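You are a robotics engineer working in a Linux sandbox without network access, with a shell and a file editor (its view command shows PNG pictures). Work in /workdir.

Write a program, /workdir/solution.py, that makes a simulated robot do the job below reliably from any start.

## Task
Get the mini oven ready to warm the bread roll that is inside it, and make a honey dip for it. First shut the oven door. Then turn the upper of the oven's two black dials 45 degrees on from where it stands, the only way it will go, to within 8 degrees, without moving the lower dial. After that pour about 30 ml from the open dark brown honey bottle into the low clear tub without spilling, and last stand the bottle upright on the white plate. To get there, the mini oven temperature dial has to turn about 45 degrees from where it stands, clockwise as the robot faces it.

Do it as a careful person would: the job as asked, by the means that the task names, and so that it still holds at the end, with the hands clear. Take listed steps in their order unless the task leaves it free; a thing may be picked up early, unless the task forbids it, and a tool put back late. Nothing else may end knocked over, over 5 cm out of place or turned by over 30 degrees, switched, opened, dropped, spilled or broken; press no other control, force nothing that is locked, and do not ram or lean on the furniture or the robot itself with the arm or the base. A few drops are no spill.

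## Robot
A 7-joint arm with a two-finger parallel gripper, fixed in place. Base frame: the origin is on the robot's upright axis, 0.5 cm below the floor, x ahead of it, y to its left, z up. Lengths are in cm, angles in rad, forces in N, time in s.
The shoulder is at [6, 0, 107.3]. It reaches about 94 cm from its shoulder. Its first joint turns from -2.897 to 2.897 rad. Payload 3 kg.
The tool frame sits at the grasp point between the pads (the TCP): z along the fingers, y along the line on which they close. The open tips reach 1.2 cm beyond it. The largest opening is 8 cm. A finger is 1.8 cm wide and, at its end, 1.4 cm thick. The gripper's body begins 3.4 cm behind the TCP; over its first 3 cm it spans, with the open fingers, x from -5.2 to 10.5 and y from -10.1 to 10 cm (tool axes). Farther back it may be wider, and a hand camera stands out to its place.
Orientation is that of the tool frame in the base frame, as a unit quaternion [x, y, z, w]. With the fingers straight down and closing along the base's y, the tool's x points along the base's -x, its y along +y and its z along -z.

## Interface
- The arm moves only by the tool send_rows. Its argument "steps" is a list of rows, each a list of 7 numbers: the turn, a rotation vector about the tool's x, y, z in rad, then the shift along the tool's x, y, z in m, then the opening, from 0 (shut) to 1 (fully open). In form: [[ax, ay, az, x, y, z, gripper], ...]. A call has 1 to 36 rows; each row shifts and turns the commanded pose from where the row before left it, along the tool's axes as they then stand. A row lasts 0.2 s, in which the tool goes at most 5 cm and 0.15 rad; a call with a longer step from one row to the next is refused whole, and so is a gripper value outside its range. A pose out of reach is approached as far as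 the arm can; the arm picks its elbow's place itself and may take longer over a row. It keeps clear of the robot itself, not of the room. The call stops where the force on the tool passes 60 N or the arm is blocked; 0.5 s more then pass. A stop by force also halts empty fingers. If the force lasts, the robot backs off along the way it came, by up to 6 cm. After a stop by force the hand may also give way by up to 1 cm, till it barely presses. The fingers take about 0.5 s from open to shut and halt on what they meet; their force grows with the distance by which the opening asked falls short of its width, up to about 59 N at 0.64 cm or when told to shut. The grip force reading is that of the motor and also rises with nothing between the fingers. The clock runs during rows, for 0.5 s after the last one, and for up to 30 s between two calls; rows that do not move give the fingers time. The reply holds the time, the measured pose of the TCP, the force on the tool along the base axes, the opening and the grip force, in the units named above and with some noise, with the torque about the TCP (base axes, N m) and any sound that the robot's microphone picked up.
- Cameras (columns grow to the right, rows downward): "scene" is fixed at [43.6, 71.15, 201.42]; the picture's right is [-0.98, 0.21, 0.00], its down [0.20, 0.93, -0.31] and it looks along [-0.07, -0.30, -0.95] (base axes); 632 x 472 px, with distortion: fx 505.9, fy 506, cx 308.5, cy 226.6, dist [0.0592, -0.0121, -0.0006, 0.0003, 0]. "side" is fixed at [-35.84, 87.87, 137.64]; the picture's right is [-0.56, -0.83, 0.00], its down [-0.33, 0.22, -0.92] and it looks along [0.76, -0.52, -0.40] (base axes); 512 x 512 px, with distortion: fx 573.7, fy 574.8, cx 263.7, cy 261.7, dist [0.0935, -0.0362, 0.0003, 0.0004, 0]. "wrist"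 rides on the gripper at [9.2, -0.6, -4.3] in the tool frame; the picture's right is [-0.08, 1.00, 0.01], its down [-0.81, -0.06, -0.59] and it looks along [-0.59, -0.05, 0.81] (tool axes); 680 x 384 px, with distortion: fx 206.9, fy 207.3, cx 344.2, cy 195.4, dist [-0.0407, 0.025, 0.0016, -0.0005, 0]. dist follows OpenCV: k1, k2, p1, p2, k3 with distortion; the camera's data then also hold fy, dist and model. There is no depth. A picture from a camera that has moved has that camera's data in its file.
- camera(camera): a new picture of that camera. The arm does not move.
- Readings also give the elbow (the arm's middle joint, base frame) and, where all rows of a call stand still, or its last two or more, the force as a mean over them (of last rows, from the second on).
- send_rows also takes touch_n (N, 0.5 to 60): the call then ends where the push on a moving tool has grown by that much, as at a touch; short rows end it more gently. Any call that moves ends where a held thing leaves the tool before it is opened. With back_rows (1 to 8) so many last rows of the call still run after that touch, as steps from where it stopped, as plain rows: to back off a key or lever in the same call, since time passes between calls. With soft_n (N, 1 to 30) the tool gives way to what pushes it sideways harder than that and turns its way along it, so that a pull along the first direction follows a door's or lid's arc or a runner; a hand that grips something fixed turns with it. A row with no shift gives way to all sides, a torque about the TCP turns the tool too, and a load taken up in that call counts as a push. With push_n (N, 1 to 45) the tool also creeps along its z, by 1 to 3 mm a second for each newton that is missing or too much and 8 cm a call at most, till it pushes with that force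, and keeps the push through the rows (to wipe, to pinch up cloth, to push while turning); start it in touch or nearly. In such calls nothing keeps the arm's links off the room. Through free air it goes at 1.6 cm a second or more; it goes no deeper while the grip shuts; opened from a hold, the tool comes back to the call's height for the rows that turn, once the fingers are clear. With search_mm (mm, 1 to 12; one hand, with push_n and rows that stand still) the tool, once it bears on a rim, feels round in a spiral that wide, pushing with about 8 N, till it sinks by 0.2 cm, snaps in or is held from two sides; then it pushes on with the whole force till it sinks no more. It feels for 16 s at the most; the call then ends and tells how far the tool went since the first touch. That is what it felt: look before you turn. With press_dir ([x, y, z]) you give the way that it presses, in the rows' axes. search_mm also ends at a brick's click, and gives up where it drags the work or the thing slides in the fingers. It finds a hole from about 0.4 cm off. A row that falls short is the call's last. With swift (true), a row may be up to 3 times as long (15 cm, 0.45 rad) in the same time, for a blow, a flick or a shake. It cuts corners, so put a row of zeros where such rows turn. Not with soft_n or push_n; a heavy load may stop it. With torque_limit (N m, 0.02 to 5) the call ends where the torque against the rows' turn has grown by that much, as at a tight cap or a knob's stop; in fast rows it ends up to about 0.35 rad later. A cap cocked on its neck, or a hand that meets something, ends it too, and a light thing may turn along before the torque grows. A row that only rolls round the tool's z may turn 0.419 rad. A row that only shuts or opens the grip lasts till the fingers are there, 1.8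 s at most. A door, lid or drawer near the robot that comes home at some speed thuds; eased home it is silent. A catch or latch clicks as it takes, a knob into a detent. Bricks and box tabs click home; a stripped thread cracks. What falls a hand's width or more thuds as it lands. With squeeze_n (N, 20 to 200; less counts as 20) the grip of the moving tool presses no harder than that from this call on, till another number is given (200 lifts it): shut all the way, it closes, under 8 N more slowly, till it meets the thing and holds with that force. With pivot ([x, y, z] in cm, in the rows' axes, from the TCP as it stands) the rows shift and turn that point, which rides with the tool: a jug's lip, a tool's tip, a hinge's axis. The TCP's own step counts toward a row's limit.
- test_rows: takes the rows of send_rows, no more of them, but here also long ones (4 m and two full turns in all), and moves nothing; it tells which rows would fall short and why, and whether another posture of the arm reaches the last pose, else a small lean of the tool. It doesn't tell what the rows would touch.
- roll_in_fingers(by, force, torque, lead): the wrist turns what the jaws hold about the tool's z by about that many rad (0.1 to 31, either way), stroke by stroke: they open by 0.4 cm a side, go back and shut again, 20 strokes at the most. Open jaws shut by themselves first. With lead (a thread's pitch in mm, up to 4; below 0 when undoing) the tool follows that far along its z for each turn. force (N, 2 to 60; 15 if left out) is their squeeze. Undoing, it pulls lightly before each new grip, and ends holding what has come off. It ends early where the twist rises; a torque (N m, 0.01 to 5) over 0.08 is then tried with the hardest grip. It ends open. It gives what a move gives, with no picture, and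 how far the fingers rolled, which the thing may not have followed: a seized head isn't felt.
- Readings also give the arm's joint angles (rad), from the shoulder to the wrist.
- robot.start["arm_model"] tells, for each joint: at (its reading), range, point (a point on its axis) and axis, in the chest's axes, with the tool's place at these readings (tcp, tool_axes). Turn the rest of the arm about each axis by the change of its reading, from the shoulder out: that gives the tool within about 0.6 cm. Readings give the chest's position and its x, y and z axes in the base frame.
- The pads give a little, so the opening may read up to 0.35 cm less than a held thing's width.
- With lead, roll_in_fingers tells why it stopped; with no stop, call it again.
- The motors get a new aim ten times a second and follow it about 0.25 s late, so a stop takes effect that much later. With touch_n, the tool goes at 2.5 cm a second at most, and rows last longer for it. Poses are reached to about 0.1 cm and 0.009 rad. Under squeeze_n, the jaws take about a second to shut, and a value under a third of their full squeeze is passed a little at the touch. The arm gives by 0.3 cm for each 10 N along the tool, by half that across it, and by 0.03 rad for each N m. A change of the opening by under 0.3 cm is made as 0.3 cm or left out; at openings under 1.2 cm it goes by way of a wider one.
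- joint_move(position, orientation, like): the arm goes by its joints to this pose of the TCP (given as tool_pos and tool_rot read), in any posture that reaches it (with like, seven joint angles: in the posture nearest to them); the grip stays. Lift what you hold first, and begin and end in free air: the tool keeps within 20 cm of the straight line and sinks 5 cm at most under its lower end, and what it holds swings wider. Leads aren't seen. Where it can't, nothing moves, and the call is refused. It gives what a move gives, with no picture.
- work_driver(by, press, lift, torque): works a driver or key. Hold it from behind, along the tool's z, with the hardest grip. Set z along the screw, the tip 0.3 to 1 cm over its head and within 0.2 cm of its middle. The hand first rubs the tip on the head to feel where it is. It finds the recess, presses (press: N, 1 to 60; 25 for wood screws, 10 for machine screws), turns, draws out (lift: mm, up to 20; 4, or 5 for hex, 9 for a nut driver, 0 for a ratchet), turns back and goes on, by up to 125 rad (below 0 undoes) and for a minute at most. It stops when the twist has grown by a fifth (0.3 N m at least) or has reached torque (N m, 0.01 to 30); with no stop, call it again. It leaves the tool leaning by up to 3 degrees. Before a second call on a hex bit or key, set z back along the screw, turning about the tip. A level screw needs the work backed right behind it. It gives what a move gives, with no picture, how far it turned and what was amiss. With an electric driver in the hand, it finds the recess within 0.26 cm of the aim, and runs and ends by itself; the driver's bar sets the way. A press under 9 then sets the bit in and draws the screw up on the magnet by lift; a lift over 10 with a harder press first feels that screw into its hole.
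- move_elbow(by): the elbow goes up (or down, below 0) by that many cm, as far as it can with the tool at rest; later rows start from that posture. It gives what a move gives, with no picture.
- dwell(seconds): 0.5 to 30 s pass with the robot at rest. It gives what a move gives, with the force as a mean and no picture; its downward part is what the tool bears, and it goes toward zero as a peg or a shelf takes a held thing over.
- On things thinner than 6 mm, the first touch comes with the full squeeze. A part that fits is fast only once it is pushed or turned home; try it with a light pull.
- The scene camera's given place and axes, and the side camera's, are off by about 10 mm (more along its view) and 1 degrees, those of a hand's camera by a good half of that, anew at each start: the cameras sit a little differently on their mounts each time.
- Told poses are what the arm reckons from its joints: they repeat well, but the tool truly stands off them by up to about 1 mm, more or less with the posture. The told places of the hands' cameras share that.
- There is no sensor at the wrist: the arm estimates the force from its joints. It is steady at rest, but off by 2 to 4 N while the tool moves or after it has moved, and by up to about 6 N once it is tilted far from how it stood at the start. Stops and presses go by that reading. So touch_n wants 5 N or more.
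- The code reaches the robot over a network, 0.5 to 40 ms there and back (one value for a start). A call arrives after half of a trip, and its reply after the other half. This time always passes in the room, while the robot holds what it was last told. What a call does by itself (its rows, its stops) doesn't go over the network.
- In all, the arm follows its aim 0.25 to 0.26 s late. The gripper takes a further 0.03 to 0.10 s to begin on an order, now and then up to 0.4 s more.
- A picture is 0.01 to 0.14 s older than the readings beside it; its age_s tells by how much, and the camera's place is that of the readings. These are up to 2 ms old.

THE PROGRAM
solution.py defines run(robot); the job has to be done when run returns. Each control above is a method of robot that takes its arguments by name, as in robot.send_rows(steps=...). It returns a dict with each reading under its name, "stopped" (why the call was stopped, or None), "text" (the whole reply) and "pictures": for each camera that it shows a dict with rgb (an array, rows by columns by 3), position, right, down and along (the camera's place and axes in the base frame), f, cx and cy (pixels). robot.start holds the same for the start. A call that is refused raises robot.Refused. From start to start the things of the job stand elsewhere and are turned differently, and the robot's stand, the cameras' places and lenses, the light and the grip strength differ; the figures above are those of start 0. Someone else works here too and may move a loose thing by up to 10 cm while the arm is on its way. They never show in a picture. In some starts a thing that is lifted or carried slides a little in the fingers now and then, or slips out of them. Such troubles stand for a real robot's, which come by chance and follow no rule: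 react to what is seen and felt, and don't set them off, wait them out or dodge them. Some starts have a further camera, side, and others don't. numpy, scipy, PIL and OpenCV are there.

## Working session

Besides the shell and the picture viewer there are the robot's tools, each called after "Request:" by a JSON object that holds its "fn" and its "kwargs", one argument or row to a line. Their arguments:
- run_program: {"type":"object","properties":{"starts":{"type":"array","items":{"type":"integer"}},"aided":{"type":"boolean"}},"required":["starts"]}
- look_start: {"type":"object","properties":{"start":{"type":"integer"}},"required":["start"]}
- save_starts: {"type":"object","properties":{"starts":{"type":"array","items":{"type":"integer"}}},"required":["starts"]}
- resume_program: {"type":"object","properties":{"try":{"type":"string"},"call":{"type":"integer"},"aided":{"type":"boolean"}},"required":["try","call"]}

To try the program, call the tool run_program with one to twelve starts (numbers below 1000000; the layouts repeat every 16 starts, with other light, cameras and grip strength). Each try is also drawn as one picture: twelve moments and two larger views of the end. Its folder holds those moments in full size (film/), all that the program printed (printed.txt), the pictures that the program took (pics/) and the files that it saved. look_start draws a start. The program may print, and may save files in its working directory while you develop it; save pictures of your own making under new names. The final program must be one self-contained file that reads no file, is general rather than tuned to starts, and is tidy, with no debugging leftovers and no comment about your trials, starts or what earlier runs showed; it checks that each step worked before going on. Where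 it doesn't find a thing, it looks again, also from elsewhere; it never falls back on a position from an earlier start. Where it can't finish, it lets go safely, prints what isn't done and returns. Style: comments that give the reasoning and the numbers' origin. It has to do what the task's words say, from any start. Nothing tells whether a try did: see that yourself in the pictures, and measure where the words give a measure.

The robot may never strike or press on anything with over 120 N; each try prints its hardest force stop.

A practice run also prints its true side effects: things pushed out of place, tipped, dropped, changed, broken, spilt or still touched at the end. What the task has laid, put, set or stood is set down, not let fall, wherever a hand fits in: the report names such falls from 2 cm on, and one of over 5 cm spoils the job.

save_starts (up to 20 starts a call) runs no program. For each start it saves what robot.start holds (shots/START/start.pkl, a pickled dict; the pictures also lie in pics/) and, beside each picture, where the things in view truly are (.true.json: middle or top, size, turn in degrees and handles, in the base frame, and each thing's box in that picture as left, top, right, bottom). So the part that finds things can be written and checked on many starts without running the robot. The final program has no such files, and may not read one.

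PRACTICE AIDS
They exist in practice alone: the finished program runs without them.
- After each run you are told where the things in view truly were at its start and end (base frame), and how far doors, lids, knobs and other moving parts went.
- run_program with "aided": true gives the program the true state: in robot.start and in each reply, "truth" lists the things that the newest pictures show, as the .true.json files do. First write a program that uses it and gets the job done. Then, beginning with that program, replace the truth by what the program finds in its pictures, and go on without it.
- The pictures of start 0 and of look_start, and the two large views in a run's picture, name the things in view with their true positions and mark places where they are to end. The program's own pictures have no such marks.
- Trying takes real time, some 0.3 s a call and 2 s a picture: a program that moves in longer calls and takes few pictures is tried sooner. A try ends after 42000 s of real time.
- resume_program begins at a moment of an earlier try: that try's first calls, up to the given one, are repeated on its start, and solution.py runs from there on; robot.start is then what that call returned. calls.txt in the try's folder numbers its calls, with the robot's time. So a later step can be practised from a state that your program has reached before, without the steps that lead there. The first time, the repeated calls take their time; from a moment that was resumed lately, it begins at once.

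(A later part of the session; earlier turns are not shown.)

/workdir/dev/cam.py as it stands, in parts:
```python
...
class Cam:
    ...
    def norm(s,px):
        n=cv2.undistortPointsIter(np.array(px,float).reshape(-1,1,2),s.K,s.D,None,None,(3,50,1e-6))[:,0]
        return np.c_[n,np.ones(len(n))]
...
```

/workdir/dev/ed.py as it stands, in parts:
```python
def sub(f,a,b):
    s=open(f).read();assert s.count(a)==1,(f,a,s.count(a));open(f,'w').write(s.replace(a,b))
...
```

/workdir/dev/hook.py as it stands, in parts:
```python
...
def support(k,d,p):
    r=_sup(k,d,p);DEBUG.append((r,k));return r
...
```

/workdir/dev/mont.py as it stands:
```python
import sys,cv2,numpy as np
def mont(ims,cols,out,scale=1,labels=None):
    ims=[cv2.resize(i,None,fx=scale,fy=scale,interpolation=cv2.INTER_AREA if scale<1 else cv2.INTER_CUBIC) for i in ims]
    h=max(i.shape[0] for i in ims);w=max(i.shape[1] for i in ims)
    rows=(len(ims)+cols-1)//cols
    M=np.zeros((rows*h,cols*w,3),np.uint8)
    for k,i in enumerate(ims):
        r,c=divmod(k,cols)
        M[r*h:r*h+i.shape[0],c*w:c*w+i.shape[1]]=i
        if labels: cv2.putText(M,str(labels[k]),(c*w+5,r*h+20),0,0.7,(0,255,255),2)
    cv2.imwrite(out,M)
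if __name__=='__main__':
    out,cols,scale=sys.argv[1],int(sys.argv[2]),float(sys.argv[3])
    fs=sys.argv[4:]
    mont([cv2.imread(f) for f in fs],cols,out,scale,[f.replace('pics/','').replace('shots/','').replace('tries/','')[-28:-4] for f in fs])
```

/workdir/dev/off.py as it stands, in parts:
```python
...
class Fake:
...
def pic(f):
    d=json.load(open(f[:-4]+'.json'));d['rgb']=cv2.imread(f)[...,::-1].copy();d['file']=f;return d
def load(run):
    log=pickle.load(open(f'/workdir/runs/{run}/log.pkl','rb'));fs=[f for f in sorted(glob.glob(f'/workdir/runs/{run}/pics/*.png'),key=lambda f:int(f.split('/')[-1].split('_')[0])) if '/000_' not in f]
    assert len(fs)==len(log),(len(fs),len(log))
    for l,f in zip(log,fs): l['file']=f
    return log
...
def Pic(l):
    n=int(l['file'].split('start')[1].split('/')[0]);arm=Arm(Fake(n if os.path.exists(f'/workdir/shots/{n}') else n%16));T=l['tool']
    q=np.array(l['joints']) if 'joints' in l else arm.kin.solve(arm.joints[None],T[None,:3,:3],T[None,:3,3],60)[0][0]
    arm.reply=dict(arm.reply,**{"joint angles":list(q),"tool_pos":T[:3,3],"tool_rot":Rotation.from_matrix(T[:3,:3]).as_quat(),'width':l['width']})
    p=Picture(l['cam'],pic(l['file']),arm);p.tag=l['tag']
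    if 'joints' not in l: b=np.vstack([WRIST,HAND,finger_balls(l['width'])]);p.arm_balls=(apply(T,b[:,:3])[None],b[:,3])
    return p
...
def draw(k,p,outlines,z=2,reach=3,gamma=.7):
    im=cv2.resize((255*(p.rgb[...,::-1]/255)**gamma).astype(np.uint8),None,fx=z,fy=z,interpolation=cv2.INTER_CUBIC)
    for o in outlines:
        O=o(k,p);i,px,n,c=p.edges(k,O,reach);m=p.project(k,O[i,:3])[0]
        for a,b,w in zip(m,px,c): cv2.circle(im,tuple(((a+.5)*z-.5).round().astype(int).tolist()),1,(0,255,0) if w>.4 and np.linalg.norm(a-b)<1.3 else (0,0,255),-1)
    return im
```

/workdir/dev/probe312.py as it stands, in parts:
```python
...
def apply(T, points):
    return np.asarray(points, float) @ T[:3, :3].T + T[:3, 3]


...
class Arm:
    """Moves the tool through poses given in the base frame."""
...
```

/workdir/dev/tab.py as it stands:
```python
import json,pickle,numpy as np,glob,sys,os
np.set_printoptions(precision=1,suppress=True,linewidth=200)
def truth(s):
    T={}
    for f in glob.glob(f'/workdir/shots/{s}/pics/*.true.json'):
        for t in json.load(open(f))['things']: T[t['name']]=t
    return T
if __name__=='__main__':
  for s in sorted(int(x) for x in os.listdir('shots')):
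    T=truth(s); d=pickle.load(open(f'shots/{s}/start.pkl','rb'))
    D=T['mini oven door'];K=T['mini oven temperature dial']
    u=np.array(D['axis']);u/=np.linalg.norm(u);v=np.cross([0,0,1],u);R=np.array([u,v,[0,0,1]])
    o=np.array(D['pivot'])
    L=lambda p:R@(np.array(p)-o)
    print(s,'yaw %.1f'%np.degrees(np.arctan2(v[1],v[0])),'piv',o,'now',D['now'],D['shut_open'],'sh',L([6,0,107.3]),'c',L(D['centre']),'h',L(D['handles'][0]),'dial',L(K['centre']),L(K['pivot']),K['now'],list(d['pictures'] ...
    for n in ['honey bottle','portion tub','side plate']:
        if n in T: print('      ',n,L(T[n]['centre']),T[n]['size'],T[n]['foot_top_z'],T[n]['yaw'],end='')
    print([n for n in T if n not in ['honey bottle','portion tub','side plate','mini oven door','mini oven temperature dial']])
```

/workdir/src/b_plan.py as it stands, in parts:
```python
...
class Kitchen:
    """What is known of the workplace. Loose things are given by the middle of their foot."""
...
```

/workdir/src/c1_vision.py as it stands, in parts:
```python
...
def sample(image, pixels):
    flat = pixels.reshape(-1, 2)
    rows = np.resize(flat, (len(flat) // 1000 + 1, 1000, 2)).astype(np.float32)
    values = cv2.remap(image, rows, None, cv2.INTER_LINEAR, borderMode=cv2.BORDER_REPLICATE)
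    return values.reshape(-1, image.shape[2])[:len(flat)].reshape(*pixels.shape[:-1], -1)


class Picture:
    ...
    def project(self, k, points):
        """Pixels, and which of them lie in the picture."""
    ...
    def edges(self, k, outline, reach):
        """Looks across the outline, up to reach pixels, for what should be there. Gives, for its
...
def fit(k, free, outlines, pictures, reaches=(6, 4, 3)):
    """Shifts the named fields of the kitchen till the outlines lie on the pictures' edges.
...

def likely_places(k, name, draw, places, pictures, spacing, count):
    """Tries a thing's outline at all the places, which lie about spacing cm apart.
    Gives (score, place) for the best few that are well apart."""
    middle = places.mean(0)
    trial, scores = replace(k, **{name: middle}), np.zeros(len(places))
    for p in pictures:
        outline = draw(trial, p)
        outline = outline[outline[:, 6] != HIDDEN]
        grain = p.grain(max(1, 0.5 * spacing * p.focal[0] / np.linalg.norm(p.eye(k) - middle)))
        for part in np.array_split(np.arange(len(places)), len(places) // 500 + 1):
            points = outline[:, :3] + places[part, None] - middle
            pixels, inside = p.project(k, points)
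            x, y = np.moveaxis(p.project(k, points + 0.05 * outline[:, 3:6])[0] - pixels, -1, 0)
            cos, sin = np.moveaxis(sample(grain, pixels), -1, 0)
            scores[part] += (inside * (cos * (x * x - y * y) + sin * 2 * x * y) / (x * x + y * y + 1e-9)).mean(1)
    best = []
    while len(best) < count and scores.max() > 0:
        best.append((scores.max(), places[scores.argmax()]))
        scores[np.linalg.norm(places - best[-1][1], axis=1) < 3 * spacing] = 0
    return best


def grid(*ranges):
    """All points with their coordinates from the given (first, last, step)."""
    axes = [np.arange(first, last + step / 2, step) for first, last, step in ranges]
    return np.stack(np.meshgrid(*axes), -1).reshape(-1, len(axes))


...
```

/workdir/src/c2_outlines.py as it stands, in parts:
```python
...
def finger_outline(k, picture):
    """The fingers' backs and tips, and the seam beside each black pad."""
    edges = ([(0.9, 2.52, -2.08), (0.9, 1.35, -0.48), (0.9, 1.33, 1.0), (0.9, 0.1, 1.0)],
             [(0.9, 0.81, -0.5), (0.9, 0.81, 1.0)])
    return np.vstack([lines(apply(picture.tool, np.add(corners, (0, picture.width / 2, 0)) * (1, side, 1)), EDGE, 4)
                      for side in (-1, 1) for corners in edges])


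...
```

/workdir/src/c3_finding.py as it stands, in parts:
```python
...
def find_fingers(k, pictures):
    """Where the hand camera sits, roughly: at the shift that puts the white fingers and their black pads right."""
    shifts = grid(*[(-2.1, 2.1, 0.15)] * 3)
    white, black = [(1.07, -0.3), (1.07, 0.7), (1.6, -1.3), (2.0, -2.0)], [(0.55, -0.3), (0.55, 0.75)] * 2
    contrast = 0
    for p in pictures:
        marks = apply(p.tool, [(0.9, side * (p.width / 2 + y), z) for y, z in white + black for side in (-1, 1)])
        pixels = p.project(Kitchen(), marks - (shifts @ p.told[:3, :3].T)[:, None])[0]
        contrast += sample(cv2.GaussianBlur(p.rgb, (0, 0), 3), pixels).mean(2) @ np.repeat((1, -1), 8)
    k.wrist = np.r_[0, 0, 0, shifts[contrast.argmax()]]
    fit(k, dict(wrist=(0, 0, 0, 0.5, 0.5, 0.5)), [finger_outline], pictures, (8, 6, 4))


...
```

View /workdir/viz/a.png

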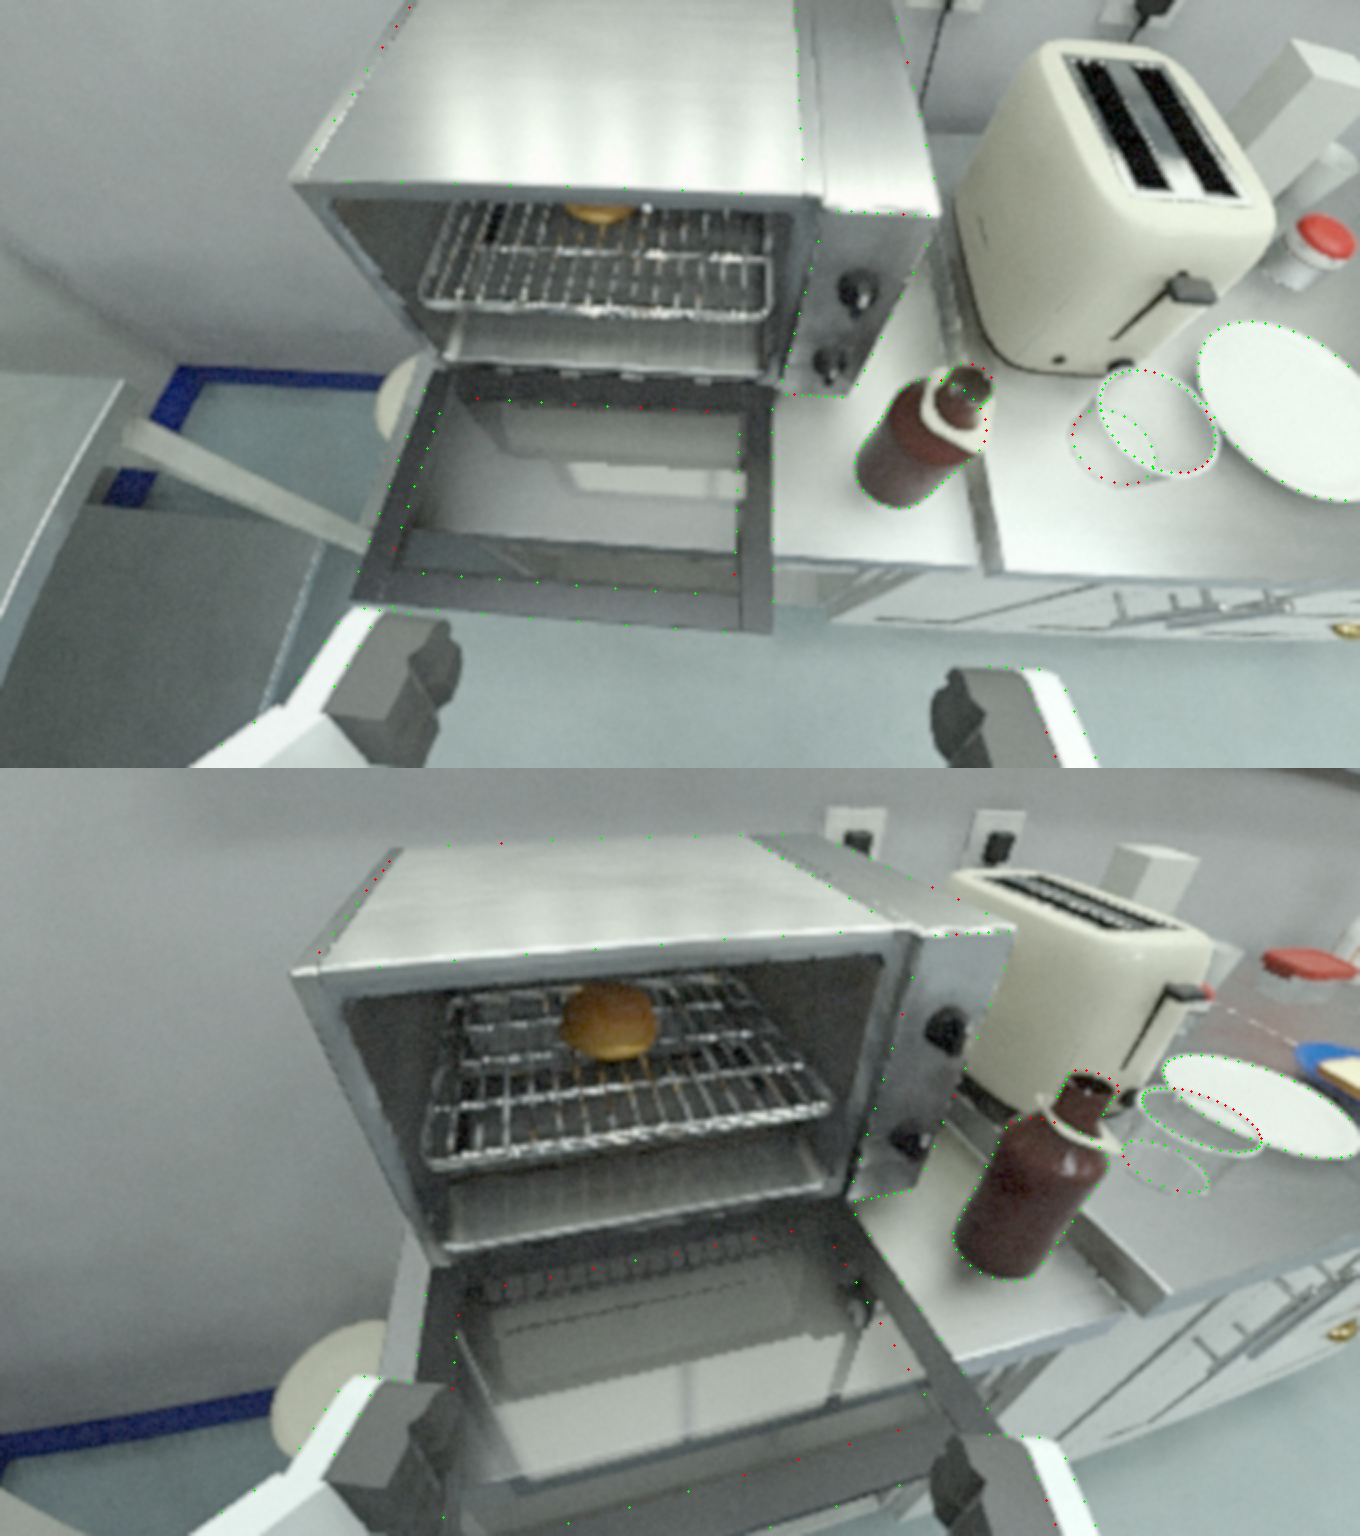

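```bash
cd /workdir && cat > dev/f1.py <<'E'
exec(open('/workdir/dev/off.py').read())
log=load('026_start312')
W=[Pic(l) for l in log if l['cam']=='wrist']
print([p.width for p in W], pickle.load(open('runs/026_start312/start.pkl','rb'))['width'])
for i,p in enumerate(W):
    k=Kitchen();find_fingers(k,[p]);print(i,k.wrist[3:],support(k,finger_outline,[p]))
k=Kitchen();find_fingers(k,W[:4]);print(k.wrist[3:],support(k,finger_outline,W))
E
python3 dev/f1.py; sed -n 1,203p src/a_arm.py
```

```text
[7.99, 7.99, 7.99, 7.99, 7.99] 7.99
0 [-0.16 -1.54  0.21] 0.3112501402695974
1 [-0.29 -0.06  0.99] 0.9816907
2 [-0.3  -0.1   1.02] 0.9230769
3 [-0.28 -0.1   1.05] 1.0
4 [-0.27 -0.1   1.04] 0.82858086
[-0.29 -0.08  1.05] 0.8868252
"""Shuts the mini oven, turns its upper dial 45 degrees clockwise, pours 30 ml of honey into
the tub, and stands the bottle on the white plate.

Things are found by fitting their outlines to the pictures of the hand's camera and the scene
camera. Each stage can be done in many ways, and a model of the arm and the kitchen picks the
one that leaves most room. Each step is checked in new pictures, and repeated if need be.

Lengths are in cm. Poses are 4 x 4 matrices in the base frame unless told otherwise.
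"""
import itertools
import time
from contextlib import suppress
from dataclasses import dataclass, field, replace

import cv2
import numpy as np
from scipy import ndimage
from scipy.optimize import minimize
from scipy.spatial.transform import Rotation

UP = np.array([0.0, 0.0, 1.0])


class Trouble(Exception):
    """A step can't be done, or its check says that it didn't work."""


class Slipped(Trouble):
    """The bottle has left the fingers."""


# ---------------------------------------------------------------- poses

def unit(v):
    v = np.asarray(v, float)
    return v / np.linalg.norm(v, axis=-1, keepdims=True)


def level(v):
    """The horizontal part of a vector."""
    return np.asarray(v, float) * (1, 1, 0)


def rot(vec):
    return cv2.Rodrigues(np.asarray(vec, float))[0]


def rotvec(R):
    return Rotation.from_matrix(R).as_rotvec()


def pose(R, p):
    T = np.eye(4)
    T[:3, :3], T[:3, 3] = R, p
    return T


def inv(T):
    return pose(T[:3, :3].T, -T[:3, :3].T @ T[:3, 3])


def apply(T, points):
    return np.asarray(points, float) @ T[:3, :3].T + T[:3, 3]


def shifted(T, by):
    return pose(T[:3, :3], T[:3, 3] + by)


def backed(T, by):
    """The pose drawn back along the fingers."""
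    return shifted(T, -by * T[:3, 2])


def turned(T, vec, about):
    R = rot(vec)
    return pose(R @ T[:3, :3], about + R @ (T[:3, 3] - about))


def aim(z, x):
    """Axes with the given z, and with x as near to the given one as can be."""
    z = unit(z)
    x = unit(np.asarray(x, float) - np.dot(x, z) * z)
    return np.column_stack([x, np.cross(z, x), z])


def facing(yaw, pitch):
    """Tool axes in the oven's frame: camera on top, fingers toward the oven,
    then swung left by yaw and dipped by pitch (degrees)."""
    return rot(UP * np.radians(yaw)) @ rot([-np.radians(pitch), 0, 0]) @ aim([0, 1, 0], UP)


# ---------------------------------------------------------------- the arm

class Kinematics:
    """The arm's joint model, worked for many postures at once."""

    def __init__(self, start):
        model = start["arm_model"]
        chest = pose(np.array(start["chest axes"]).T, start["chest position"])
        self.zero = np.array(model["at"])
        self.low, self.high = np.array(model["range"]).T
        self.points = apply(chest, model["point"])
        self.axes = unit(np.array(model["axis"]) @ chest[:3, :3].T)
        x, _, z = model["tool_axes"]
        self.tool = pose(chest[:3, :3] @ aim(z, x), apply(chest, model["tcp"]))
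        self.shoulder = self.points[1]

    def forward(self, q):
        """Tool axes, TCP, and a point and an axis for each joint."""
        q = np.atleast_2d(q)
        R, t = np.tile(np.eye(3), (len(q), 1, 1)), np.zeros((len(q), 3))
        points, axes = np.empty((2, len(q), 7, 3))
        for j in range(7):
            points[:, j], axes[:, j] = R @ self.points[j] + t, R @ self.axes[j]
            K = np.cross(np.eye(3), self.axes[j])
            a = (q[:, j] - self.zero[j])[:, None, None]
            R = R @ (np.eye(3) + np.sin(a) * K + (1 - np.cos(a)) * (K @ K))
            t = points[:, j] - R @ self.points[j]
        return R @ self.tool[:3, :3], R @ self.tool[:3, 3] + t, points, axes

    def solve(self, q, R_goal, p_goal, rounds):
        """Least joint motion toward the goal, which is how the arm follows rows.
        Gives the postures and what is still missing (1 = 1 rad or 30 cm)."""
        for done in range(rounds + 1):
            R, p, points, axes = self.forward(q)
            miss = np.hstack([(p_goal - p) / 30, rotvec(R_goal @ R.transpose(0, 2, 1))])
            if done == rounds:
                return q, np.linalg.norm(miss, axis=1)
            Jt = np.concatenate([np.cross(axes, p[:, None] - points) / 30, axes], 2)
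            damped = Jt.transpose(0, 2, 1) @ Jt + 1e-3 * np.eye(6)
            step = (Jt @ np.linalg.solve(damped, miss[..., None]))[..., 0]
            step *= np.minimum(1, 0.5 / (np.abs(step).max(1, keepdims=True) + 1e-9))
            q = np.clip(q + step, self.low, self.high)

    def margin(self, q):
        return np.minimum(q - self.low, self.high - q).min(-1)


class Arm:
    """Moves the tool through poses given in the base frame."""

    def __init__(self, robot):
        self.robot = robot
        self.kin = Kinematics(robot.start)
        self.reply = robot.start
        self.opening = 1.0

    @property
    def tool(self):
        return pose(Rotation.from_quat(self.reply["tool_rot"]).as_matrix(), self.reply["tool_pos"])

    @property
    def joints(self):
        return np.array(self.reply["joint angles"])

    @property
    def width(self):
        return self.reply["width"]

    def rows(self, poses, step, turn):
        rows, at = [], self.tool
        for goal in poses:
            spin, shift = rotvec(at[:3, :3].T @ goal[:3, :3]), goal[:3, 3] - at[:3, 3]
            n = int(max(np.linalg.norm(shift) / step, np.linalg.norm(spin) / turn)) + 1
            for k in range(n):
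                axes = at[:3, :3] @ rot(spin * k / n)
                rows.append((spin / n).tolist() + (axes.T @ shift / n / 100).tolist() + [self.opening])
            at = goal
        return rows

    def try_move(self, *poses, step=3.0, turn=0.1, **options):
        """Straight through the poses, at most step cm and turn rad a row, and 36 rows a call. False if stopped."""
        rows = self.rows(poses, step, turn)
        for k in range(0, len(rows), 36):
            self.reply = self.robot.send_rows(steps=rows[k:k + 36], **options)
            if self.reply["stopped"]:
                return False
        return True

    def move(self, *poses, **options):
        """A move through free air: it has to arrive, within several times the arm's told accuracy."""
        if not self.try_move(*poses, **options):
            raise Trouble(f"the arm was stopped on its way ({self.reply['stopped']})")
        miss = inv(self.tool) @ poses[-1]
        if np.linalg.norm(miss[:3, 3]) > 1.0 or np.linalg.norm(rotvec(miss[:3, :3])) > 0.06:
            raise Trouble("the arm fell short of a pose")

    def swing(self, goal, posture):
        self.reply = self.robot.joint_move(
            position=goal[:3, 3].tolist(), like=posture.tolist(),
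            orientation=Rotation.from_matrix(goal[:3, :3]).as_quat().tolist())
        if self.reply["stopped"]:
            raise Trouble(f"the arm was stopped on its way ({self.reply['stopped']})")

    def jaws(self, width, squeeze=200):
        """Three still rows cover the half second that the fingers take. A squeeze of 200 is no limit."""
        self.opening = width / 8
        self.reply = self.robot.send_rows(steps=[[0] * 6 + [self.opening]] * 3, squeeze_n=squeeze)

    def rest(self, seconds):
        self.reply = self.robot.dwell(seconds=seconds)
```

```bash
cd /workdir && cat dev/ed.py; ls shots | tr '\n' ' '; cat > dev/e30.py <<'E'
exec(open('/workdir/dev/ed.py').read())
E
cat src/d_ways.py | sed -n 1,161p
```

```text
def sub(f,a,b):
    s=open(f).read();assert s.count(a)==1,(f,a,s.count(a));open(f,'w').write(s.replace(a,b))
def between(f,a,b,new):
    s=open(f).read();i=s.index(a);j=s.index(b,i) if b else len(s);open(f,'w').write(s[:i]+new+s[j:])
0 1 10 11 12 13 14 15 16 17 18 19 2 20 21 22 23 24 25 26 27 28 29 3 30 304 305 306 307 308 309 31 310 311 312 317 318 319 38 39 4 42 47 5 54 55 6 63 7 71 8 9 
# ---------------------------------------------------------------- ways of doing each stage

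DIAL_OPENING = 5.0      # 1 cm a side round the dial
PARKING = np.array([0, -10, OVEN_LOW[2]])   # the spot that the open door has kept free
LANE = -11.5            # the line along the counter on which the bottle travels
HOVER = 2.2             # held by its neck, the bottle can slide down this far and stay in the fingers
SAG = 7.0               # and held by its waist, this far: to its collar
TILTS = (0, 20, 35, 50, 70)         # degrees, on the way to the tub
FIRST_TILT, LAST_TILT = 78, 105     # at which the bottle runs if over half full, and if all but empty


def view_stage(k, camera, target, distance, yaw, dip):
    """The hand camera looks at the target from about that distance and direction."""
    ways = []
    squint = np.degrees(np.arccos(camera[2, 2]))
    for swing, steeper, farther in itertools.product((0, -15, 15, -30, 30, -50, 50), (0, 12, 25), (0, 8)):
        R = k.axes(yaw + swing, dip + steeper - squint)
        place = target - R @ (camera[:3, 3] + (distance + farther) * camera[:3, 2])
        ways.append(Way([pose(R, place)], 0.015 * abs(swing) + 0.02 * steeper + 0.04 * farther))
    return ways, [Leg()]


def door_stage(k):
    """The shut fingers go under the handle like a fork and carry it along its arc. They dip
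    more and more, so that they end up pushing it, and the hand stays off the glass."""
    def under_bar(angle, yaw, pitch, along):
        R = k.axes(0, pitch) @ rot([np.radians(yaw), 0, 0])
        return pose(R, k.at(door_turn(angle) @ BAR + (along, 0, 0)) - R @ [0.9 + BAR_RADIUS, 0, -0.8])

    ways = []
    angles = np.linspace(k.door, 0, 15)
    inward = k.oven[:3, 1]
    for (yaw, along), pitch in itertools.product(((-8, -7), (0, 0), (0, 7), (12, 8), (22, 8)), (5, 15, 25)):
        arc = [under_bar(a, yaw, np.interp(a, (20, 88), (45, pitch)), along) for a in angles]
        below = shifted(arc[0], -2 * arc[0][:3, 0])
        out = shifted(below, -7 * inward)
        away = shifted(arc[-1], -6 * inward)
        ways.append(Way([shifted(out, 14 * UP), out, below, *arc, away, shifted(away, 8 * UP)],
                        0.02 * abs(yaw) + 0.01 * abs(pitch - 10) + 0.01 * abs(along), (yaw, along, pitch)))
    tips = finger_balls(0)
    return ways, [Leg(tips)] * 3 + [Leg(NOTHING, door=a) for a in angles] + [Leg(NOTHING, door=0)] * 2


def dial_stage(k, sweep):
    """The pads take the dial's round drum, so the hand may come from any side and slant,
    as long as it closes across the dial's axis. It then turns about that axis."""
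    axis, centre = k.oven[:3, 1], k.at(DIAL)
    ways = []
    for roll, slant in itertools.product(range(-180, 180, 15), range(-40, 41, 10)):
        # The nearest corner of the finger tips stays 0.3 cm off the drum's foot.
        stand_off = 1.2 * np.cos(np.radians(slant)) + 0.9 * abs(np.sin(np.radians(slant))) + 0.3
        grip = turned(pose(k.axes(0, slant), centre - stand_off * axis), axis * np.radians(roll), centre)
        end = turned(grip, axis * np.radians(sweep), centre)
        if grip[2, 2] < 0.01:
            ways.append(Way([shifted(backed(grip, 6), 6 * UP), backed(grip, 3), grip,
                             end, backed(end, 3), shifted(backed(end, 6), 6 * UP)], 0.005 * abs(slant), (roll, slant)))
    tips = finger_balls(DIAL_OPENING)
    return ways, [Leg(tips), Leg(tips, ("dial",))] + [Leg(NOTHING, ("dial",))] * 3 + [Leg(tips, ("dial",))]


@dataclass
class Grip:
    """A hold on the upright bottle, with the fingers closing level."""
    pitch: float
    opening: float = 7.0
    low: float = 15.3       # height on the bottle of the fingers' lowest corner
    short: float = 0.0      # the TCP stops this far before the bottle's axis
    flipped: bool = False   # camera underneath
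    width: float = 3.15     # what the shut jaws read

    def tool(self, k, foot, yaw):
        """The tool's pose when the bottle stands at foot."""
        corner = 1.2 * np.sin(np.radians(self.pitch)) + 0.9 * np.cos(np.radians(self.pitch))
        place = foot + (self.low * k.scale + corner) * UP - self.short * k.axes(yaw, 0)[:, 2]
        return pose(k.axes(yaw, self.pitch) @ rot([0, 0, np.pi * self.flipped]), place)

    def held(self, k):
        """The bottle's foot in the tool frame, with y ahead of the hand and z toward the mouth."""
        return inv(self.tool(k, k.bottle, 0)) @ pose(k.oven[:3, :3], k.bottle)


# The neck, just over its paper collar, is easy to take even in a corner, but honey would run
# over the fingers there. For pouring, the bottle is held by its waist, which leaves the open
# jaws 0.4 cm a side, with the palm as near to it.
NECK_GRIPS = (Grip(10), Grip(30), Grip(55),
              # Narrow ones, for the gap between the oven and the toaster.
              Grip(3, 4.4, short=0.5), Grip(70, 4.6, flipped=True), Grip(86, 4.6, flipped=True))
WAIST_GRIP = Grip(3, 8.0, low=6.3, short=0.55, width=7.15)


def carry_height(k, slide=HOVER):
    """Of the bottle's foot, such that it passes over the tub even after that slide."""
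    return max(k.tub[2] + TUB_HEIGHT * k.scale, k.at(OVEN_LOW)[2]) + slide + 0.3


def in_lane(k, x, height):
    """The bottle travels over the counter's front, where it clears the handle, dials and lever."""
    return level(k.at([x, LANE, 0])) + height * UP


def standing(k, held, foot, yaw):
    """The tool's pose with the held bottle upright and its foot there."""
    return pose(k.oven[:3, :3] @ rot(UP * np.radians(yaw)), foot) @ inv(held)


def pick_stage(k, grip, height):
    """Takes the bottle, and brings its foot out into the lane at the given height. It keeps off the
    step between the counters, and if it stands beside the oven, it leaves the oven's side as it rises."""
    x, y, _ = k.local(k.bottle)
    out_x = k.step - BODY_RADIUS - 2
    if y < OVEN_LOW[1] - BODY_RADIUS:
        out_x = min(x, out_x)
    lift = k.oven[:3, :3] @ (np.clip(out_x - x, -0.8, 0.8), 0.15 * (LANE - y), 1)
    held, ways = grip.held(k), []
    for yaw in range(-60, 91, 6):
        at = standing(k, held, k.bottle, yaw)
        out = [standing(k, held, in_lane(k, out_x, z), yaw) for z in (k.bottle[2] + HOVER, height)]
        ways.append(Way([shifted(backed(at, 10), 10 * UP), backed(at, 5), at, shifted(at, lift), *out],
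                        grip.short + 0.01 * abs(yaw), (grip, yaw)))
    tips, bottle = finger_balls(grip.opening), bottle_balls(held, k.scale)
    return ways, [Leg(tips)] * 2 + [Leg(tips, ("bottle",))] * 2 + [Leg(bottle, ("bottle",))] * 2


def tilted(k, held, yaw, side, height, tilt):
    """The tool's pose with the bottle tilted and its lip over the tub. The bottle tips sideways,
    onto a finger, so that its weight can't twist it in the jaws. The lip comes over the tub
    and down to the given height as the foot swings up. It stays a little off the middle, so that the
    honey reaches the far wall last and can be seen spreading till the end."""
    upright, toward = k.oven[:3, :3] @ rot(UP * np.radians(yaw)), np.array([side, 0.0, 0.0])
    R = upright @ rot(np.cross(UP, toward) * np.radians(tilt))
    carried = carry_height(k, SAG) - k.tub[2] + BOTTLE_HEIGHT * k.scale
    lip = (k.tub - upright @ (side * np.interp(tilt, (0, 50), (8, 0.3)), 0.8, 0)
           + UP * np.interp(tilt, (20, 50, 70), (carried, 20, height)))
    return pose(R, lip - R @ (NECK_RADIUS * toward + BOTTLE_HEIGHT * UP) * k.scale) @ inv(held)


def pour_stage(k, held):
    """From the lane to the tub, through the whole tilt and back. The bottle blinds the hand's camera,
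    so the side and the height are chosen such that the scene camera sees into the tub."""
    lane = standing(k, held, in_lane(k, OVEN_HIGH[0], carry_height(k, SAG)), -20)
    tilts = (*TILTS, 90, LAST_TILT, *TILTS[::-1])
    ways = [Way([lane] + [tilted(k, held, *way, tilt) for tilt in tilts] + [lane], 0.15 * (way[2] - 12), way)
            for way in itertools.product(range(-90, 46, 15), (-1, 1), (12, 14, 16, 18))]
    bottle, floor = bottle_balls(held, k.scale), around(k, k.tub, TUB_FLOOR, 0.5)
    floor = floor[np.linalg.norm(floor - k.tub, axis=1) < TUB_FLOOR]
    return ways, [Leg(bottle, ("bottle",), watched=floor if tilt == 90 else None) for tilt in (0, *tilts, 0)]


def place_stage(k, held, foot, height):
    """Carries the bottle along the lane and over a spot, lowers it onto it, and takes the hand away.
    It leaves the lane a little before the plate, so that it doesn't hide the plate from there."""
    stop, ways = min(k.local(foot)[0], k.local(k.plate)[0] - 12), []
    for yaw in range(-90, 91, 15):
        at = standing(k, held, foot, yaw)
        ways.append(Way([standing(k, held, in_lane(k, stop, height), yaw),
                         shifted(at, (height - foot[2]) * UP), shifted(at, HOVER * UP), at,
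                         backed(at, 5), shifted(backed(at, 8), 12 * UP)], 0, yaw))
    bottle = bottle_balls(held, k.scale)
    return ways, ([Leg(bottle, ("bottle",))] * 2 + [Leg(bottle, ("bottle", "plate"))]
                  + [Leg(finger_balls(8), ("bottle",))] * 3)
```

```bash
cd /workdir && cp -r src /tmp/src022 && cat > dev/e30.py <<'E'
exec(open('/workdir/dev/ed.py').read())
sub('src/c1_vision.py','''def likely_places(k, name''','''def peaks(scores, places, apart, count):
    """(score, place) for the best few places that are well apart. It uses the scores up."""
    best = []
    while len(best) < count and scores.max() > 0:
        best.append((scores.max(), places[scores.argmax()]))
        scores[np.linalg.norm(places - best[-1][1], axis=1) < apart] = 0
    return best


def likely_places(k, name''')
sub('src/c1_vision.py','''    best = []
    while len(best) < count and scores.max() > 0:
        best.append((scores.max(), places[scores.argmax()]))
        scores[np.linalg.norm(places - best[-1][1], axis=1) < 3 * spacing] = 0
    return best
''','''    return peaks(scores, places, 3 * spacing, count)
''')
sub('src/c1_vision.py','''    """Tries a thing's outline at all the places, which lie about spacing cm apart.
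    Gives (score, place) for the best few that are well apart."""''','''    """Tries a thing's outline at all the places, which lie about spacing cm apart, and gives the peaks."""''')
sub('src/c3_finding.py','''    k.wrist = np.r_[0, 0, 0, shifts[contrast.argmax()]]
    fit(k, dict(wrist=(0, 0, 0, 0.5, 0.5, 0.5)), [finger_outline], pictures, (8, 6, 4))
''','''    trials = [replace(k, wrist=np.r_[0, 0, 0, shift]) for _, shift in peaks(contrast, shifts, 0.6, 20)]
    return adopt_best(k, trials, dict(wrist=(0, 0, 0, 0.5, 0.5, 0.5)), finger_outline, pictures, 0.55)
''')
E
python3 dev/e30.py
cat > dev/f2.py <<'E'
exec(open('/workdir/dev/off.py').read())
_ab=adopt_best
def adopt_best(k,trials,free,draw,P,least,lr=None):
    r=_ab(k,trials,free,draw,P,0,lr);S=[support(t,draw,P) for t in trials];b=int(np.argmax(S))
    far=[s for s,t in zip(S,trials) if np.linalg.norm(t.wrist-trials[b].wrist)>.35]
    first=min(i for i,t in enumerate(trials) if np.linalg.norm(t.wrist-trials[b].wrist)<=.35)
    print('best %.2f rank %d rival %.2f'%(S[b],first,max(far,default=0)),trials[b].wrist[3:],'in view',len(P[0].edges(k,finger_outline(k,P[0]),3)[0]),'f %.0f'%P[0].focal[0]);return r
for n in (map(int,sys.argv[1:]) if sys.argv[1:] else sorted(map(int,os.listdir('shots')))):
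    F=Fake(n);a=Arm(F);p=Picture('wrist',F.start['pictures']['wrist'],a);print(n,end=' ');find_fingers(Kitchen(),[p])
E
python3 dev/f1.py; time python3 dev/f2.py
```

```text
[7.99, 7.99, 7.99, 7.99, 7.99] 7.99
0 [-0.3  -0.05  1.04] 0.88461536
1 [-0.3  -0.06  0.99] 0.8284133
2 [-0.29 -0.09  1.02] 0.9234308
3 [-0.02 -0.26  0.65] 0.8165725
4 [-0.29 -0.07  1.01] 0.88461536
[-0.29 -0.08  1.05] 0.8637194
0 best 0.80 rank 0 rival 0.69 [0.49 0.47 1.21] in view 32 f 207
1 best 0.90 rank 0 rival 0.74 [-0.15  0.81  0.46] in view 32 f 178
2 best 0.85 rank 0 rival 0.70 [-0.3  -0.34 -0.07] in view 32 f 178
3 best 0.90 rank 0 rival 0.72 [0.36 0.84 0.64] in view 32 f 189
4 best 0.72 rank 1 rival 0.70 [-0.52 -0.41 -1.38] in view 32 f 185
5 best 0.94 rank 0 rival 0.75 [-0.27  0.44 -0.47] in view 32 f 165
6 best 0.78 rank 0 rival 0.65 [ 0.77 -0.09  1.18] in view 32 f 204
7 best 0.97 rank 0 rival 0.77 [-0.1   0.38 -0.16] in view 32 f 161
8 best 0.91 rank 0 rival 0.74 [0.09 0.06 0.97] in view 32 f 220
9 best 0.87 rank 0 rival 0.72 [-1.01  0.14  0.15] in view 32 f 193
10 best 0.91 rank 0 rival 0.75 [-0.    0.12 -0.65] in view 32 f 216
11 best 0.92 rank 0 rival 0.76 [-0.19 -0.5   0.91] in view 32 f 171
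12 best 0.84 rank 0 rival 0.82 [-0.2   0.07 -0.49] in view 32 f 214
13 best 0.82 rank 0 rival 0.64 [-0.08  0.69 -1.26] in view 32 f 248
14 best 0.77 rank 0 rival 0.67 [-0.25  0.04  0.8 ] in view 32 f 174
15 best 0.86 rank 0 rival 0.72 [0.66 0.2  1.  ] in view 32 f 215
16 best 0.74 rank 1 rival 0.63 [-1.21 -0.73  0.72] in view 32 f 209
17 best 0.93 rank 0 rival 0.84 [-0.39  0.68  0.41] in view 32 f 160
18 best 0.87 rank 8 rival 0.72 [ 0.13 -0.05 -0.86] in view 32 f 163
19 best 0.77 rank 0 rival 0.64 [ 0.52 -0.23  0.43] in view 30 f 221
20 best 0.76 rank 0 rival 0.75 [-0.63  0.03 -0.47] in view 32 f 210
21 best 0.96 rank 0 rival 0.84 [ 0.35 -0.14 -0.7 ] in view 32 f 166
22 best 0.71 rank 8 rival 0.69 [-1.46 -0.81 -1.17] in view 32 f 171
23 best 0.90 rank 0 rival 0.73 [0.28 0.71 0.23] in view 32 f 282
24 best 0.85 rank 0 rival 0.69 [0.41 0.17 0.16] in view 32 f 182
25 best 0.79 rank 0 rival 0.64 [ 0.2  -0.3   1.62] in view 26 f 213
26 best 0.85 rank 0 rival 0.73 [-0.06  0.18 -0.02] in view 26 f 304
27 best 0.79 rank 0 rival 0.79 [ 0.56 -0.05 -0.49] in view 26 f 321
28 best 0.93 rank 0 rival 0.77 [ 0.19 -0.02 -0.73] in view 32 f 178
29 best 0.76 rank 0 rival 0.66 [0.27 0.29 0.13] in view 32 f 174
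30 best 0.79 rank 0 rival 0.68 [ 0.56 -0.1   0.12] in view 32 f 208
31 best 0.66 rank 0 rival 0.63 [0.17 0.13 0.37] in view 32 f 201
38 best 0.84 rank 0 rival 0.71 [-0.24 -0.15  1.67] in view 32 f 154
39 best 0.94 rank 0 rival 0.72 [-0.12 -0.13 -0.13] in view 32 f 189
42 best 0.82 rank 0 rival 0.66 [-0.15 -0.3   0.52] in view 31 f 193
47 best 0.69 rank 0 rival 0.61 [-0.11  0.47  0.75] in view 32 f 226
54 best 0.96 rank 0 rival 0.76 [-0.07  0.13  0.77] in view 32 f 166
55 best 0.93 rank 0 rival 0.77 [ 0.37 -0.35 -0.3 ] in view 32 f 166
63 best 0.97 rank 0 rival 0.75 [-0.21  0.09 -0.03] in view 32 f 160
71 best 0.89 rank 0 rival 0.76 [-0.46  0.17  1.24] in view 32 f 172
304 best 0.90 rank 0 rival 0.77 [-0.24  0.05 -0.35] in view 32 f 156
305 best 0.83 rank 0 rival 0.74 [-0.51  0.4  -0.26] in view 32 f 177
306 best 0.83 rank 0 rival 0.72 [-0.26  0.33  0.41] in view 32 f 224
307 best 0.85 rank 0 rival 0.67 [-0.27 -0.58 -0.2 ] in view 32 f 203
308 best 0.91 rank 0 rival 0.71 [ 0.12  0.15 -0.56] in view 31 f 214
309 best 0.79 rank 0 rival 0.61 [-0.73  0.32 -0.12] in view 29 f 226
310 best 0.76 rank 0 rival 0.71 [-0.51  0.44  0.6 ] in view 30 f 203
311 best 0.91 rank 0 rival 0.72 [-0.39 -0.04  0.27] in view 32 f 208
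312 best 0.71 rank 5 rival 0.62 [-0.55 -0.27  0.65] in view 26 f 266
317 best 0.81 rank 0 rival 0.60 [ 0.63 -0.29 -0.7 ] in view 32 f 212
318 best 0.81 rank 0 rival 0.68 [0.04 0.51 0.6 ] in view 32 f 183
319 best 0.87 rank 0 rival 0.70 [0.4  0.08 0.12] in view 30 f 214
real	0m22.983s
user	0m22.347s
sys	0m0.670s
```

```bash
cd /workdir && cat > dev/f3.py <<'E'
exec(open('/workdir/dev/off.py').read())
shifts = grid(*[(-2.4, 2.4, 0.15)] * 3)
def contrast_of(p,blur):
    white, black = [(1.07, -0.3), (1.07, 0.7), (1.6, -1.3), (2.0, -2.0)], [(0.55, -0.3), (0.55, 0.75)]
    c=0;g=cv2.GaussianBlur(p.rgb,(0,0),blur)
    for side in (-1,1):
        marks = apply(p.tool, [(0.9, side * (p.width / 2 + y), z) for y, z in white + black])
        pixels,inside = p.project(Kitchen(), marks - (shifts @ p.told[:3, :3].T)[:, None])
        s=np.ma.array(sample(g,pixels).mean(2),mask=~inside)
        c=c+(s[:,:4].min(1)-s[:,4:].max(1)).filled(0)
    return c
def wrist_pics(run):
    n=int(run[9:]);fs=sorted(glob.glob(f'runs/{run}/pics/*wrist.png'))[:6]
    d0=pic(fs[0]);assert '000_' in fs[0]
    f=f'runs/{run}/start.pkl'
    if not os.path.exists(f): f=f'shots/{n}/start.pkl'
    if not os.path.exists(f): return []
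    F=Fake(0);F.start=pickle.load(open(f,'rb'));a=Arm(F);out=[]
    for f in fs:
        d=dict(F.start['pictures']['wrist'],rgb=pic(f)['rgb']);out.append(Picture('wrist',d,a))
    return out
if __name__=='__main__':
  seen=set()
  for run in sorted(os.listdir('runs'))[::-1]:
    if run<'012' or run[:3] in('019','023','025') or run[9:] in seen: continue
    P=wrist_pics(run)
    if not P: continue
    seen.add(run[9:])
    C=[contrast_of(p,1.5) for p in P];ref=shifts[sum(C).argmax()];o=[]
    for c in C:
        near=np.linalg.norm(shifts-ref,axis=1)<.6;o.append('%3.0f/%-3.0f'%(c[near].max(),c[~near].max()))
    k=Kitchen();k.wrist=np.r_[0,0,0,ref];fit(k, dict(wrist=(0, 0, 0, 0.5, 0.5, 0.5)), [finger_outline], P[1:], (8, 6, 4))
    print(run,' '.join(o),ref,k.wrist[3:]-ref,'%.2f'%support(k,finger_outline,P[1:]),flush=True)
E
time python3 dev/f3.py
```

```text
026_start312 219/240 343/320 338/320 334/311 353/323 340/310 [-0.3  -0.15  1.35] [-0.01  0.08 -0.31] 0.95
022_start319 211/206 412/362 396/344 399/339 411/349 415/356 [ 0.45 -0.75  1.05] [-0.06  0.    0.25] 0.41
022_start318 235/122 340/223 332/204 326/198 327/198 358/213 [-0.    0.45  0.6 ] [ 0.02  0.08 -0.05] 0.95
022_start317 262/173 354/246 335/239 339/262 347/259 357/273 [ 0.6  -0.45 -0.6 ] [ 0.04  0.16 -0.12] 0.93
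022_start311 277/193 342/215 346/224 328/229 306/216 348/246 [-0.45 -0.15  0.45] [ 0.06  0.12 -0.15] 0.99
022_start310 206/163 341/251 349/260 353/259 346/263 345/248 [-0.45  0.45  0.6 ] [-0.08  0.01 -0.07] 0.95
022_start309 264/220 333/208 355/224 333/206 350/264 317/195 [-0.75  0.3  -0.  ] [ 0.    0.04 -0.15] 0.86
022_start308 192/149 334/215 336/212 356/223 363/219 336/207 [ 0.15 -0.   -0.45] [-0.04  0.15 -0.12] 0.94
022_start307 266/157 322/199 335/207 330/191 345/205 325/186 [-0.3  -0.6  -0.15] [ 0.02  0.01 -0.03] 0.98
022_start306 190/129 343/223 351/223 344/212 339/211 319/238 [-0.3  0.3  0.6] [ 0.05  0.03 -0.22] 0.95
022_start305 260/127 355/214 349/214 356/213 353/218 352/200 [-0.45  0.3  -0.15] [-0.04  0.1  -0.07] 0.98
022_start304 255/127 329/208 345/220 337/213 336/211 343/213 [-0.3 -0.  -0.3] [ 0.05  0.08 -0.08] 0.99
021_start99 302/176 341/215 312/197 312/189 333/200 300/178 [ 0.45 -0.    0.3 ] [ 0.07  0.   -0.06] 0.97
021_start237 244/126 333/205 338/210 301/167 337/193 328/188 [-0.  -0.  -0.3] [ 0.06  0.09 -0.02] 0.87
021_start235 277/246 404/336 434/361 396/349 370/305 410/351 [ 0.15 -0.9   1.95] [-0.18 -0.09  0.18] 0.67
021_start231 265/150 341/225 345/229 347/240 354/232 368/244 [0.6  0.45 0.9 ] [ 0.06  0.03 -0.19] 0.95
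021_start230 173/111 322/205 325/212 310/197 305/185 325/196 [-0.   -0.3   1.35] [ 0.05  0.08 -0.14] 0.96
021_start227 291/176 349/241 350/250 340/237 343/248 325/209 [0.3  0.15 1.95] [ 0.06  0.08 -0.25] 1.00
021_start226 239/162 361/266 359/250 327/243 339/238 352/284 [ 0.3   0.3  -0.45] [-0.01  0.05 -0.2 ] 0.93
021_start225 287/148 348/217 357/214 361/212 361/207 353/201 [-0.   -0.   -0.15] [-0.01  0.03 -0.01] 0.98
021_start224 222/130 339/207 305/195 335/207 341/208 332/204 [ 0.3  -0.    0.45] [ 0.04  0.06 -0.14] 1.00
021_start220 206/100 302/190 319/203 322/194 311/187 306/179 [0.45 0.3  0.6 ] [-0.01  0.04 -0.11] 0.97
020_start223 233/151 325/205 317/201 328/197 330/231 333/206 [-0.3  -0.45  0.75] [ 0.04  0.09 -0.02] 0.99
020_start222 230/112 335/214 340/218 329/202 321/198 332/200 [-0.15  0.3   1.35] [ 0.07  0.03 -0.09] 0.98
020_start218 224/170 337/222 318/207 341/212 341/212 343/203 [0.45 0.45 1.2 ] [ 0.03  0.09 -0.23] 0.89
020_start217 210/112 330/203 316/196 327/202 331/198 287/162 [ 0.3   0.75 -0.75] [-0.04  0.15 -0.06] 0.99
020_start216 227/222 341/293 366/288 373/261 381/333 364/267 [ 0.3  -0.75 -0.15] [ 0.01  0.12 -0.22] 0.91
020_start213 264/171 348/225 351/228 336/190 355/215 337/198 [ 0.3   0.3  -0.15] [ 0.04  0.03 -0.14] 0.91
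020_start212 158/157 356/237 355/241 335/221 348/222 354/226 [ 0.3 -0.   1.2] [ 0.07  0.03 -0.06] 0.77
020_start1 201/109 306/197 320/204 321/188 332/199 344/202 [-0.15  0.75  0.6 ] [ 0.01  0.08 -0.19] 0.98
020_start0 248/173 350/272 340/267 360/250 324/246 338/259 [0.45 0.3  1.35] [ 0.04  0.18 -0.19] 0.98
017_start8 199/152 350/220 349/218 319/193 319/197 336/203 [-0.   -0.    1.05] [ 0.08  0.07 -0.12] 0.97
017_start3 289/165 347/203 347/211 334/195 354/208 320/178 [0.3  0.75 0.75] [ 0.05  0.09 -0.13] 0.96
017_start14 199/118 304/215 304/214 319/219 290/208 308/208 [-0.3 -0.   0.9] [ 0.06  0.09 -0.17] 0.87
017_start125 241/129 321/209 311/197 336/196 339/202 312/186 [-0.15  0.45  1.05] [ 0.03  0.1  -0.2 ] 0.76
017_start124 185/176 305/186 324/196 309/182 330/191 299/169 [ 0.3  -0.   -0.15] [-0.03  0.13 -0.08] 0.95
017_start123 246/149 356/238 355/233 355/213 324/209 347/216 [-0.3  -0.    1.05] [ 0.01  0.03 -0.2 ] 0.81
017_start122 227/146 347/235 339/266 361/266 320/240 324/240 [ 0.15 -0.3  -0.75] [ 0.07  0.16 -0.11] 0.99
017_start121 229/118 337/208 312/188 335/196 347/204 332/193 [-0.3  0.9  0.6] [-0.01  0.05 -0.15] 0.99
017_start119 208/202 294/189 335/221 308/194 328/217 335/208 [ 0.3 -0.   0.9] [ 0.04  0.02 -0.09] 0.97
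017_start112 214/126 340/221 344/225 339/196 348/220 337/213 [-0.45  0.45 -0.15] [ 0.07  0.09 -0.19] 0.97
017_start103 255/162 359/226 338/216 353/248 360/298 368/234 [-0.15  0.3   0.3 ] [-0.04 -0.   -0.04] 0.98
016_start98 224/225 346/217 339/215 314/232 344/208 303/175 [-0.15  0.6  -0.  ] [ 0.07  0.06 -0.26] 0.82
016_start97 196/113 345/226 322/217 343/239 322/198 310/182 [0.3  0.45 0.45] [ 0.06  0.09 -0.14] 0.95
016_start111 266/138 325/203 319/201 282/172 291/176 302/184 [ 0.15 -0.3  -0.  ] [ 0.08  0.14 -0.07] 0.96
016_start110 213/114 316/207 328/215 305/186 338/215 327/199 [-0.75 -0.3  -0.15] [ 0.04 -0.01 -0.06] 0.77
016_start108 257/142 333/199 331/200 372/205 330/190 317/179 [ 0.3  0.3 -0.6] [ 0.06 -0.02 -0.05] 0.98
016_start107 220/124 342/218 328/204 321/178 328/184 315/176 [ 1.05 -0.3  -0.45] [-0.01  0.18 -0.17] 0.83
016_start104 229/230 353/256 318/256 315/241 337/271 305/250 [-0.    0.3  -0.45] [ 0.    0.12 -0.06] 0.83
016_start102 208/129 323/186 282/172 322/188 310/179 307/175 [-0.   0.6 -0. ] [ 0.02  0.12 -0.08] 0.88
016_start101 221/199 339/216 330/207 341/225 332/206 368/218 [0.3  0.15 0.6 ] [ 0.01  0.05 -0.13] 0.94
016_start100 264/140 339/221 335/220 349/216 330/210 297/181 [0.3  0.15 0.6 ] [ 0.05  0.05 -0.04] 0.95
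012_start7 241/133 316/192  -7/49  346/224 -42/112   4/101 [-0.15  0.3  -0.  ] [ 0.04  0.12 -0.2 ] 0.49
012_start11 208/142 348/237 -17/130 347/227 321/341 325/346 [-0.3  -0.75  0.9 ] [-0.16 -0.02 -0.4 ] 0.46
real	0m29.089s
user	0m27.568s
sys	0m1.277s
```

```bash
cd /workdir && cat > dev/f4.py <<'E'
exec(open('/workdir/dev/f3.py').read().split("if __name__")[0])
ims=[]
for run,sols in (('022_start319',([.4,.08,.12],[.39,-.75,1.3])),('021_start235',([0,0,.7],[-.03,-.99,2.13])),('026_start312',([-.3,-.07,1.04],[-.16,-1.54,.21]))):
    p=wrist_pics(run)[1]
    for s in sols:
        k=Kitchen();k.wrist=np.r_[0,0,0,s];fit(k, dict(wrist=(0, 0, 0, 0.5, 0.5, 0.5)), [finger_outline], [p], (6, 4));print(k.wrist)
        im=draw(k,p,[],z=2,gamma=.8)
        O=finger_outline(k,p);
        for a in p.project(k,O[:,:3])[0]: cv2.circle(im,tuple(((a+.5)*2-.5).round().astype(int).tolist()),3,(0,0,255),-1)
        ims.append(im[im.shape[0]//2:,im.shape[1]//8:-im.shape[1]//8])
mont(ims,2,'viz/a.png',.75)
E
python3 dev/f4.py
```

```text
[0.   0.   0.   0.39 0.1  0.09]
[ 0.    0.    0.    0.33 -0.7   1.37]
[ 0.    0.    0.    0.21 -0.1   0.94]
[ 0.    0.    0.   -0.03 -0.99  2.13]
[ 0.    0.    0.   -0.31 -0.07  1.04]
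[ 0.    0.    0.   -0.18 -1.55  0.22]
```

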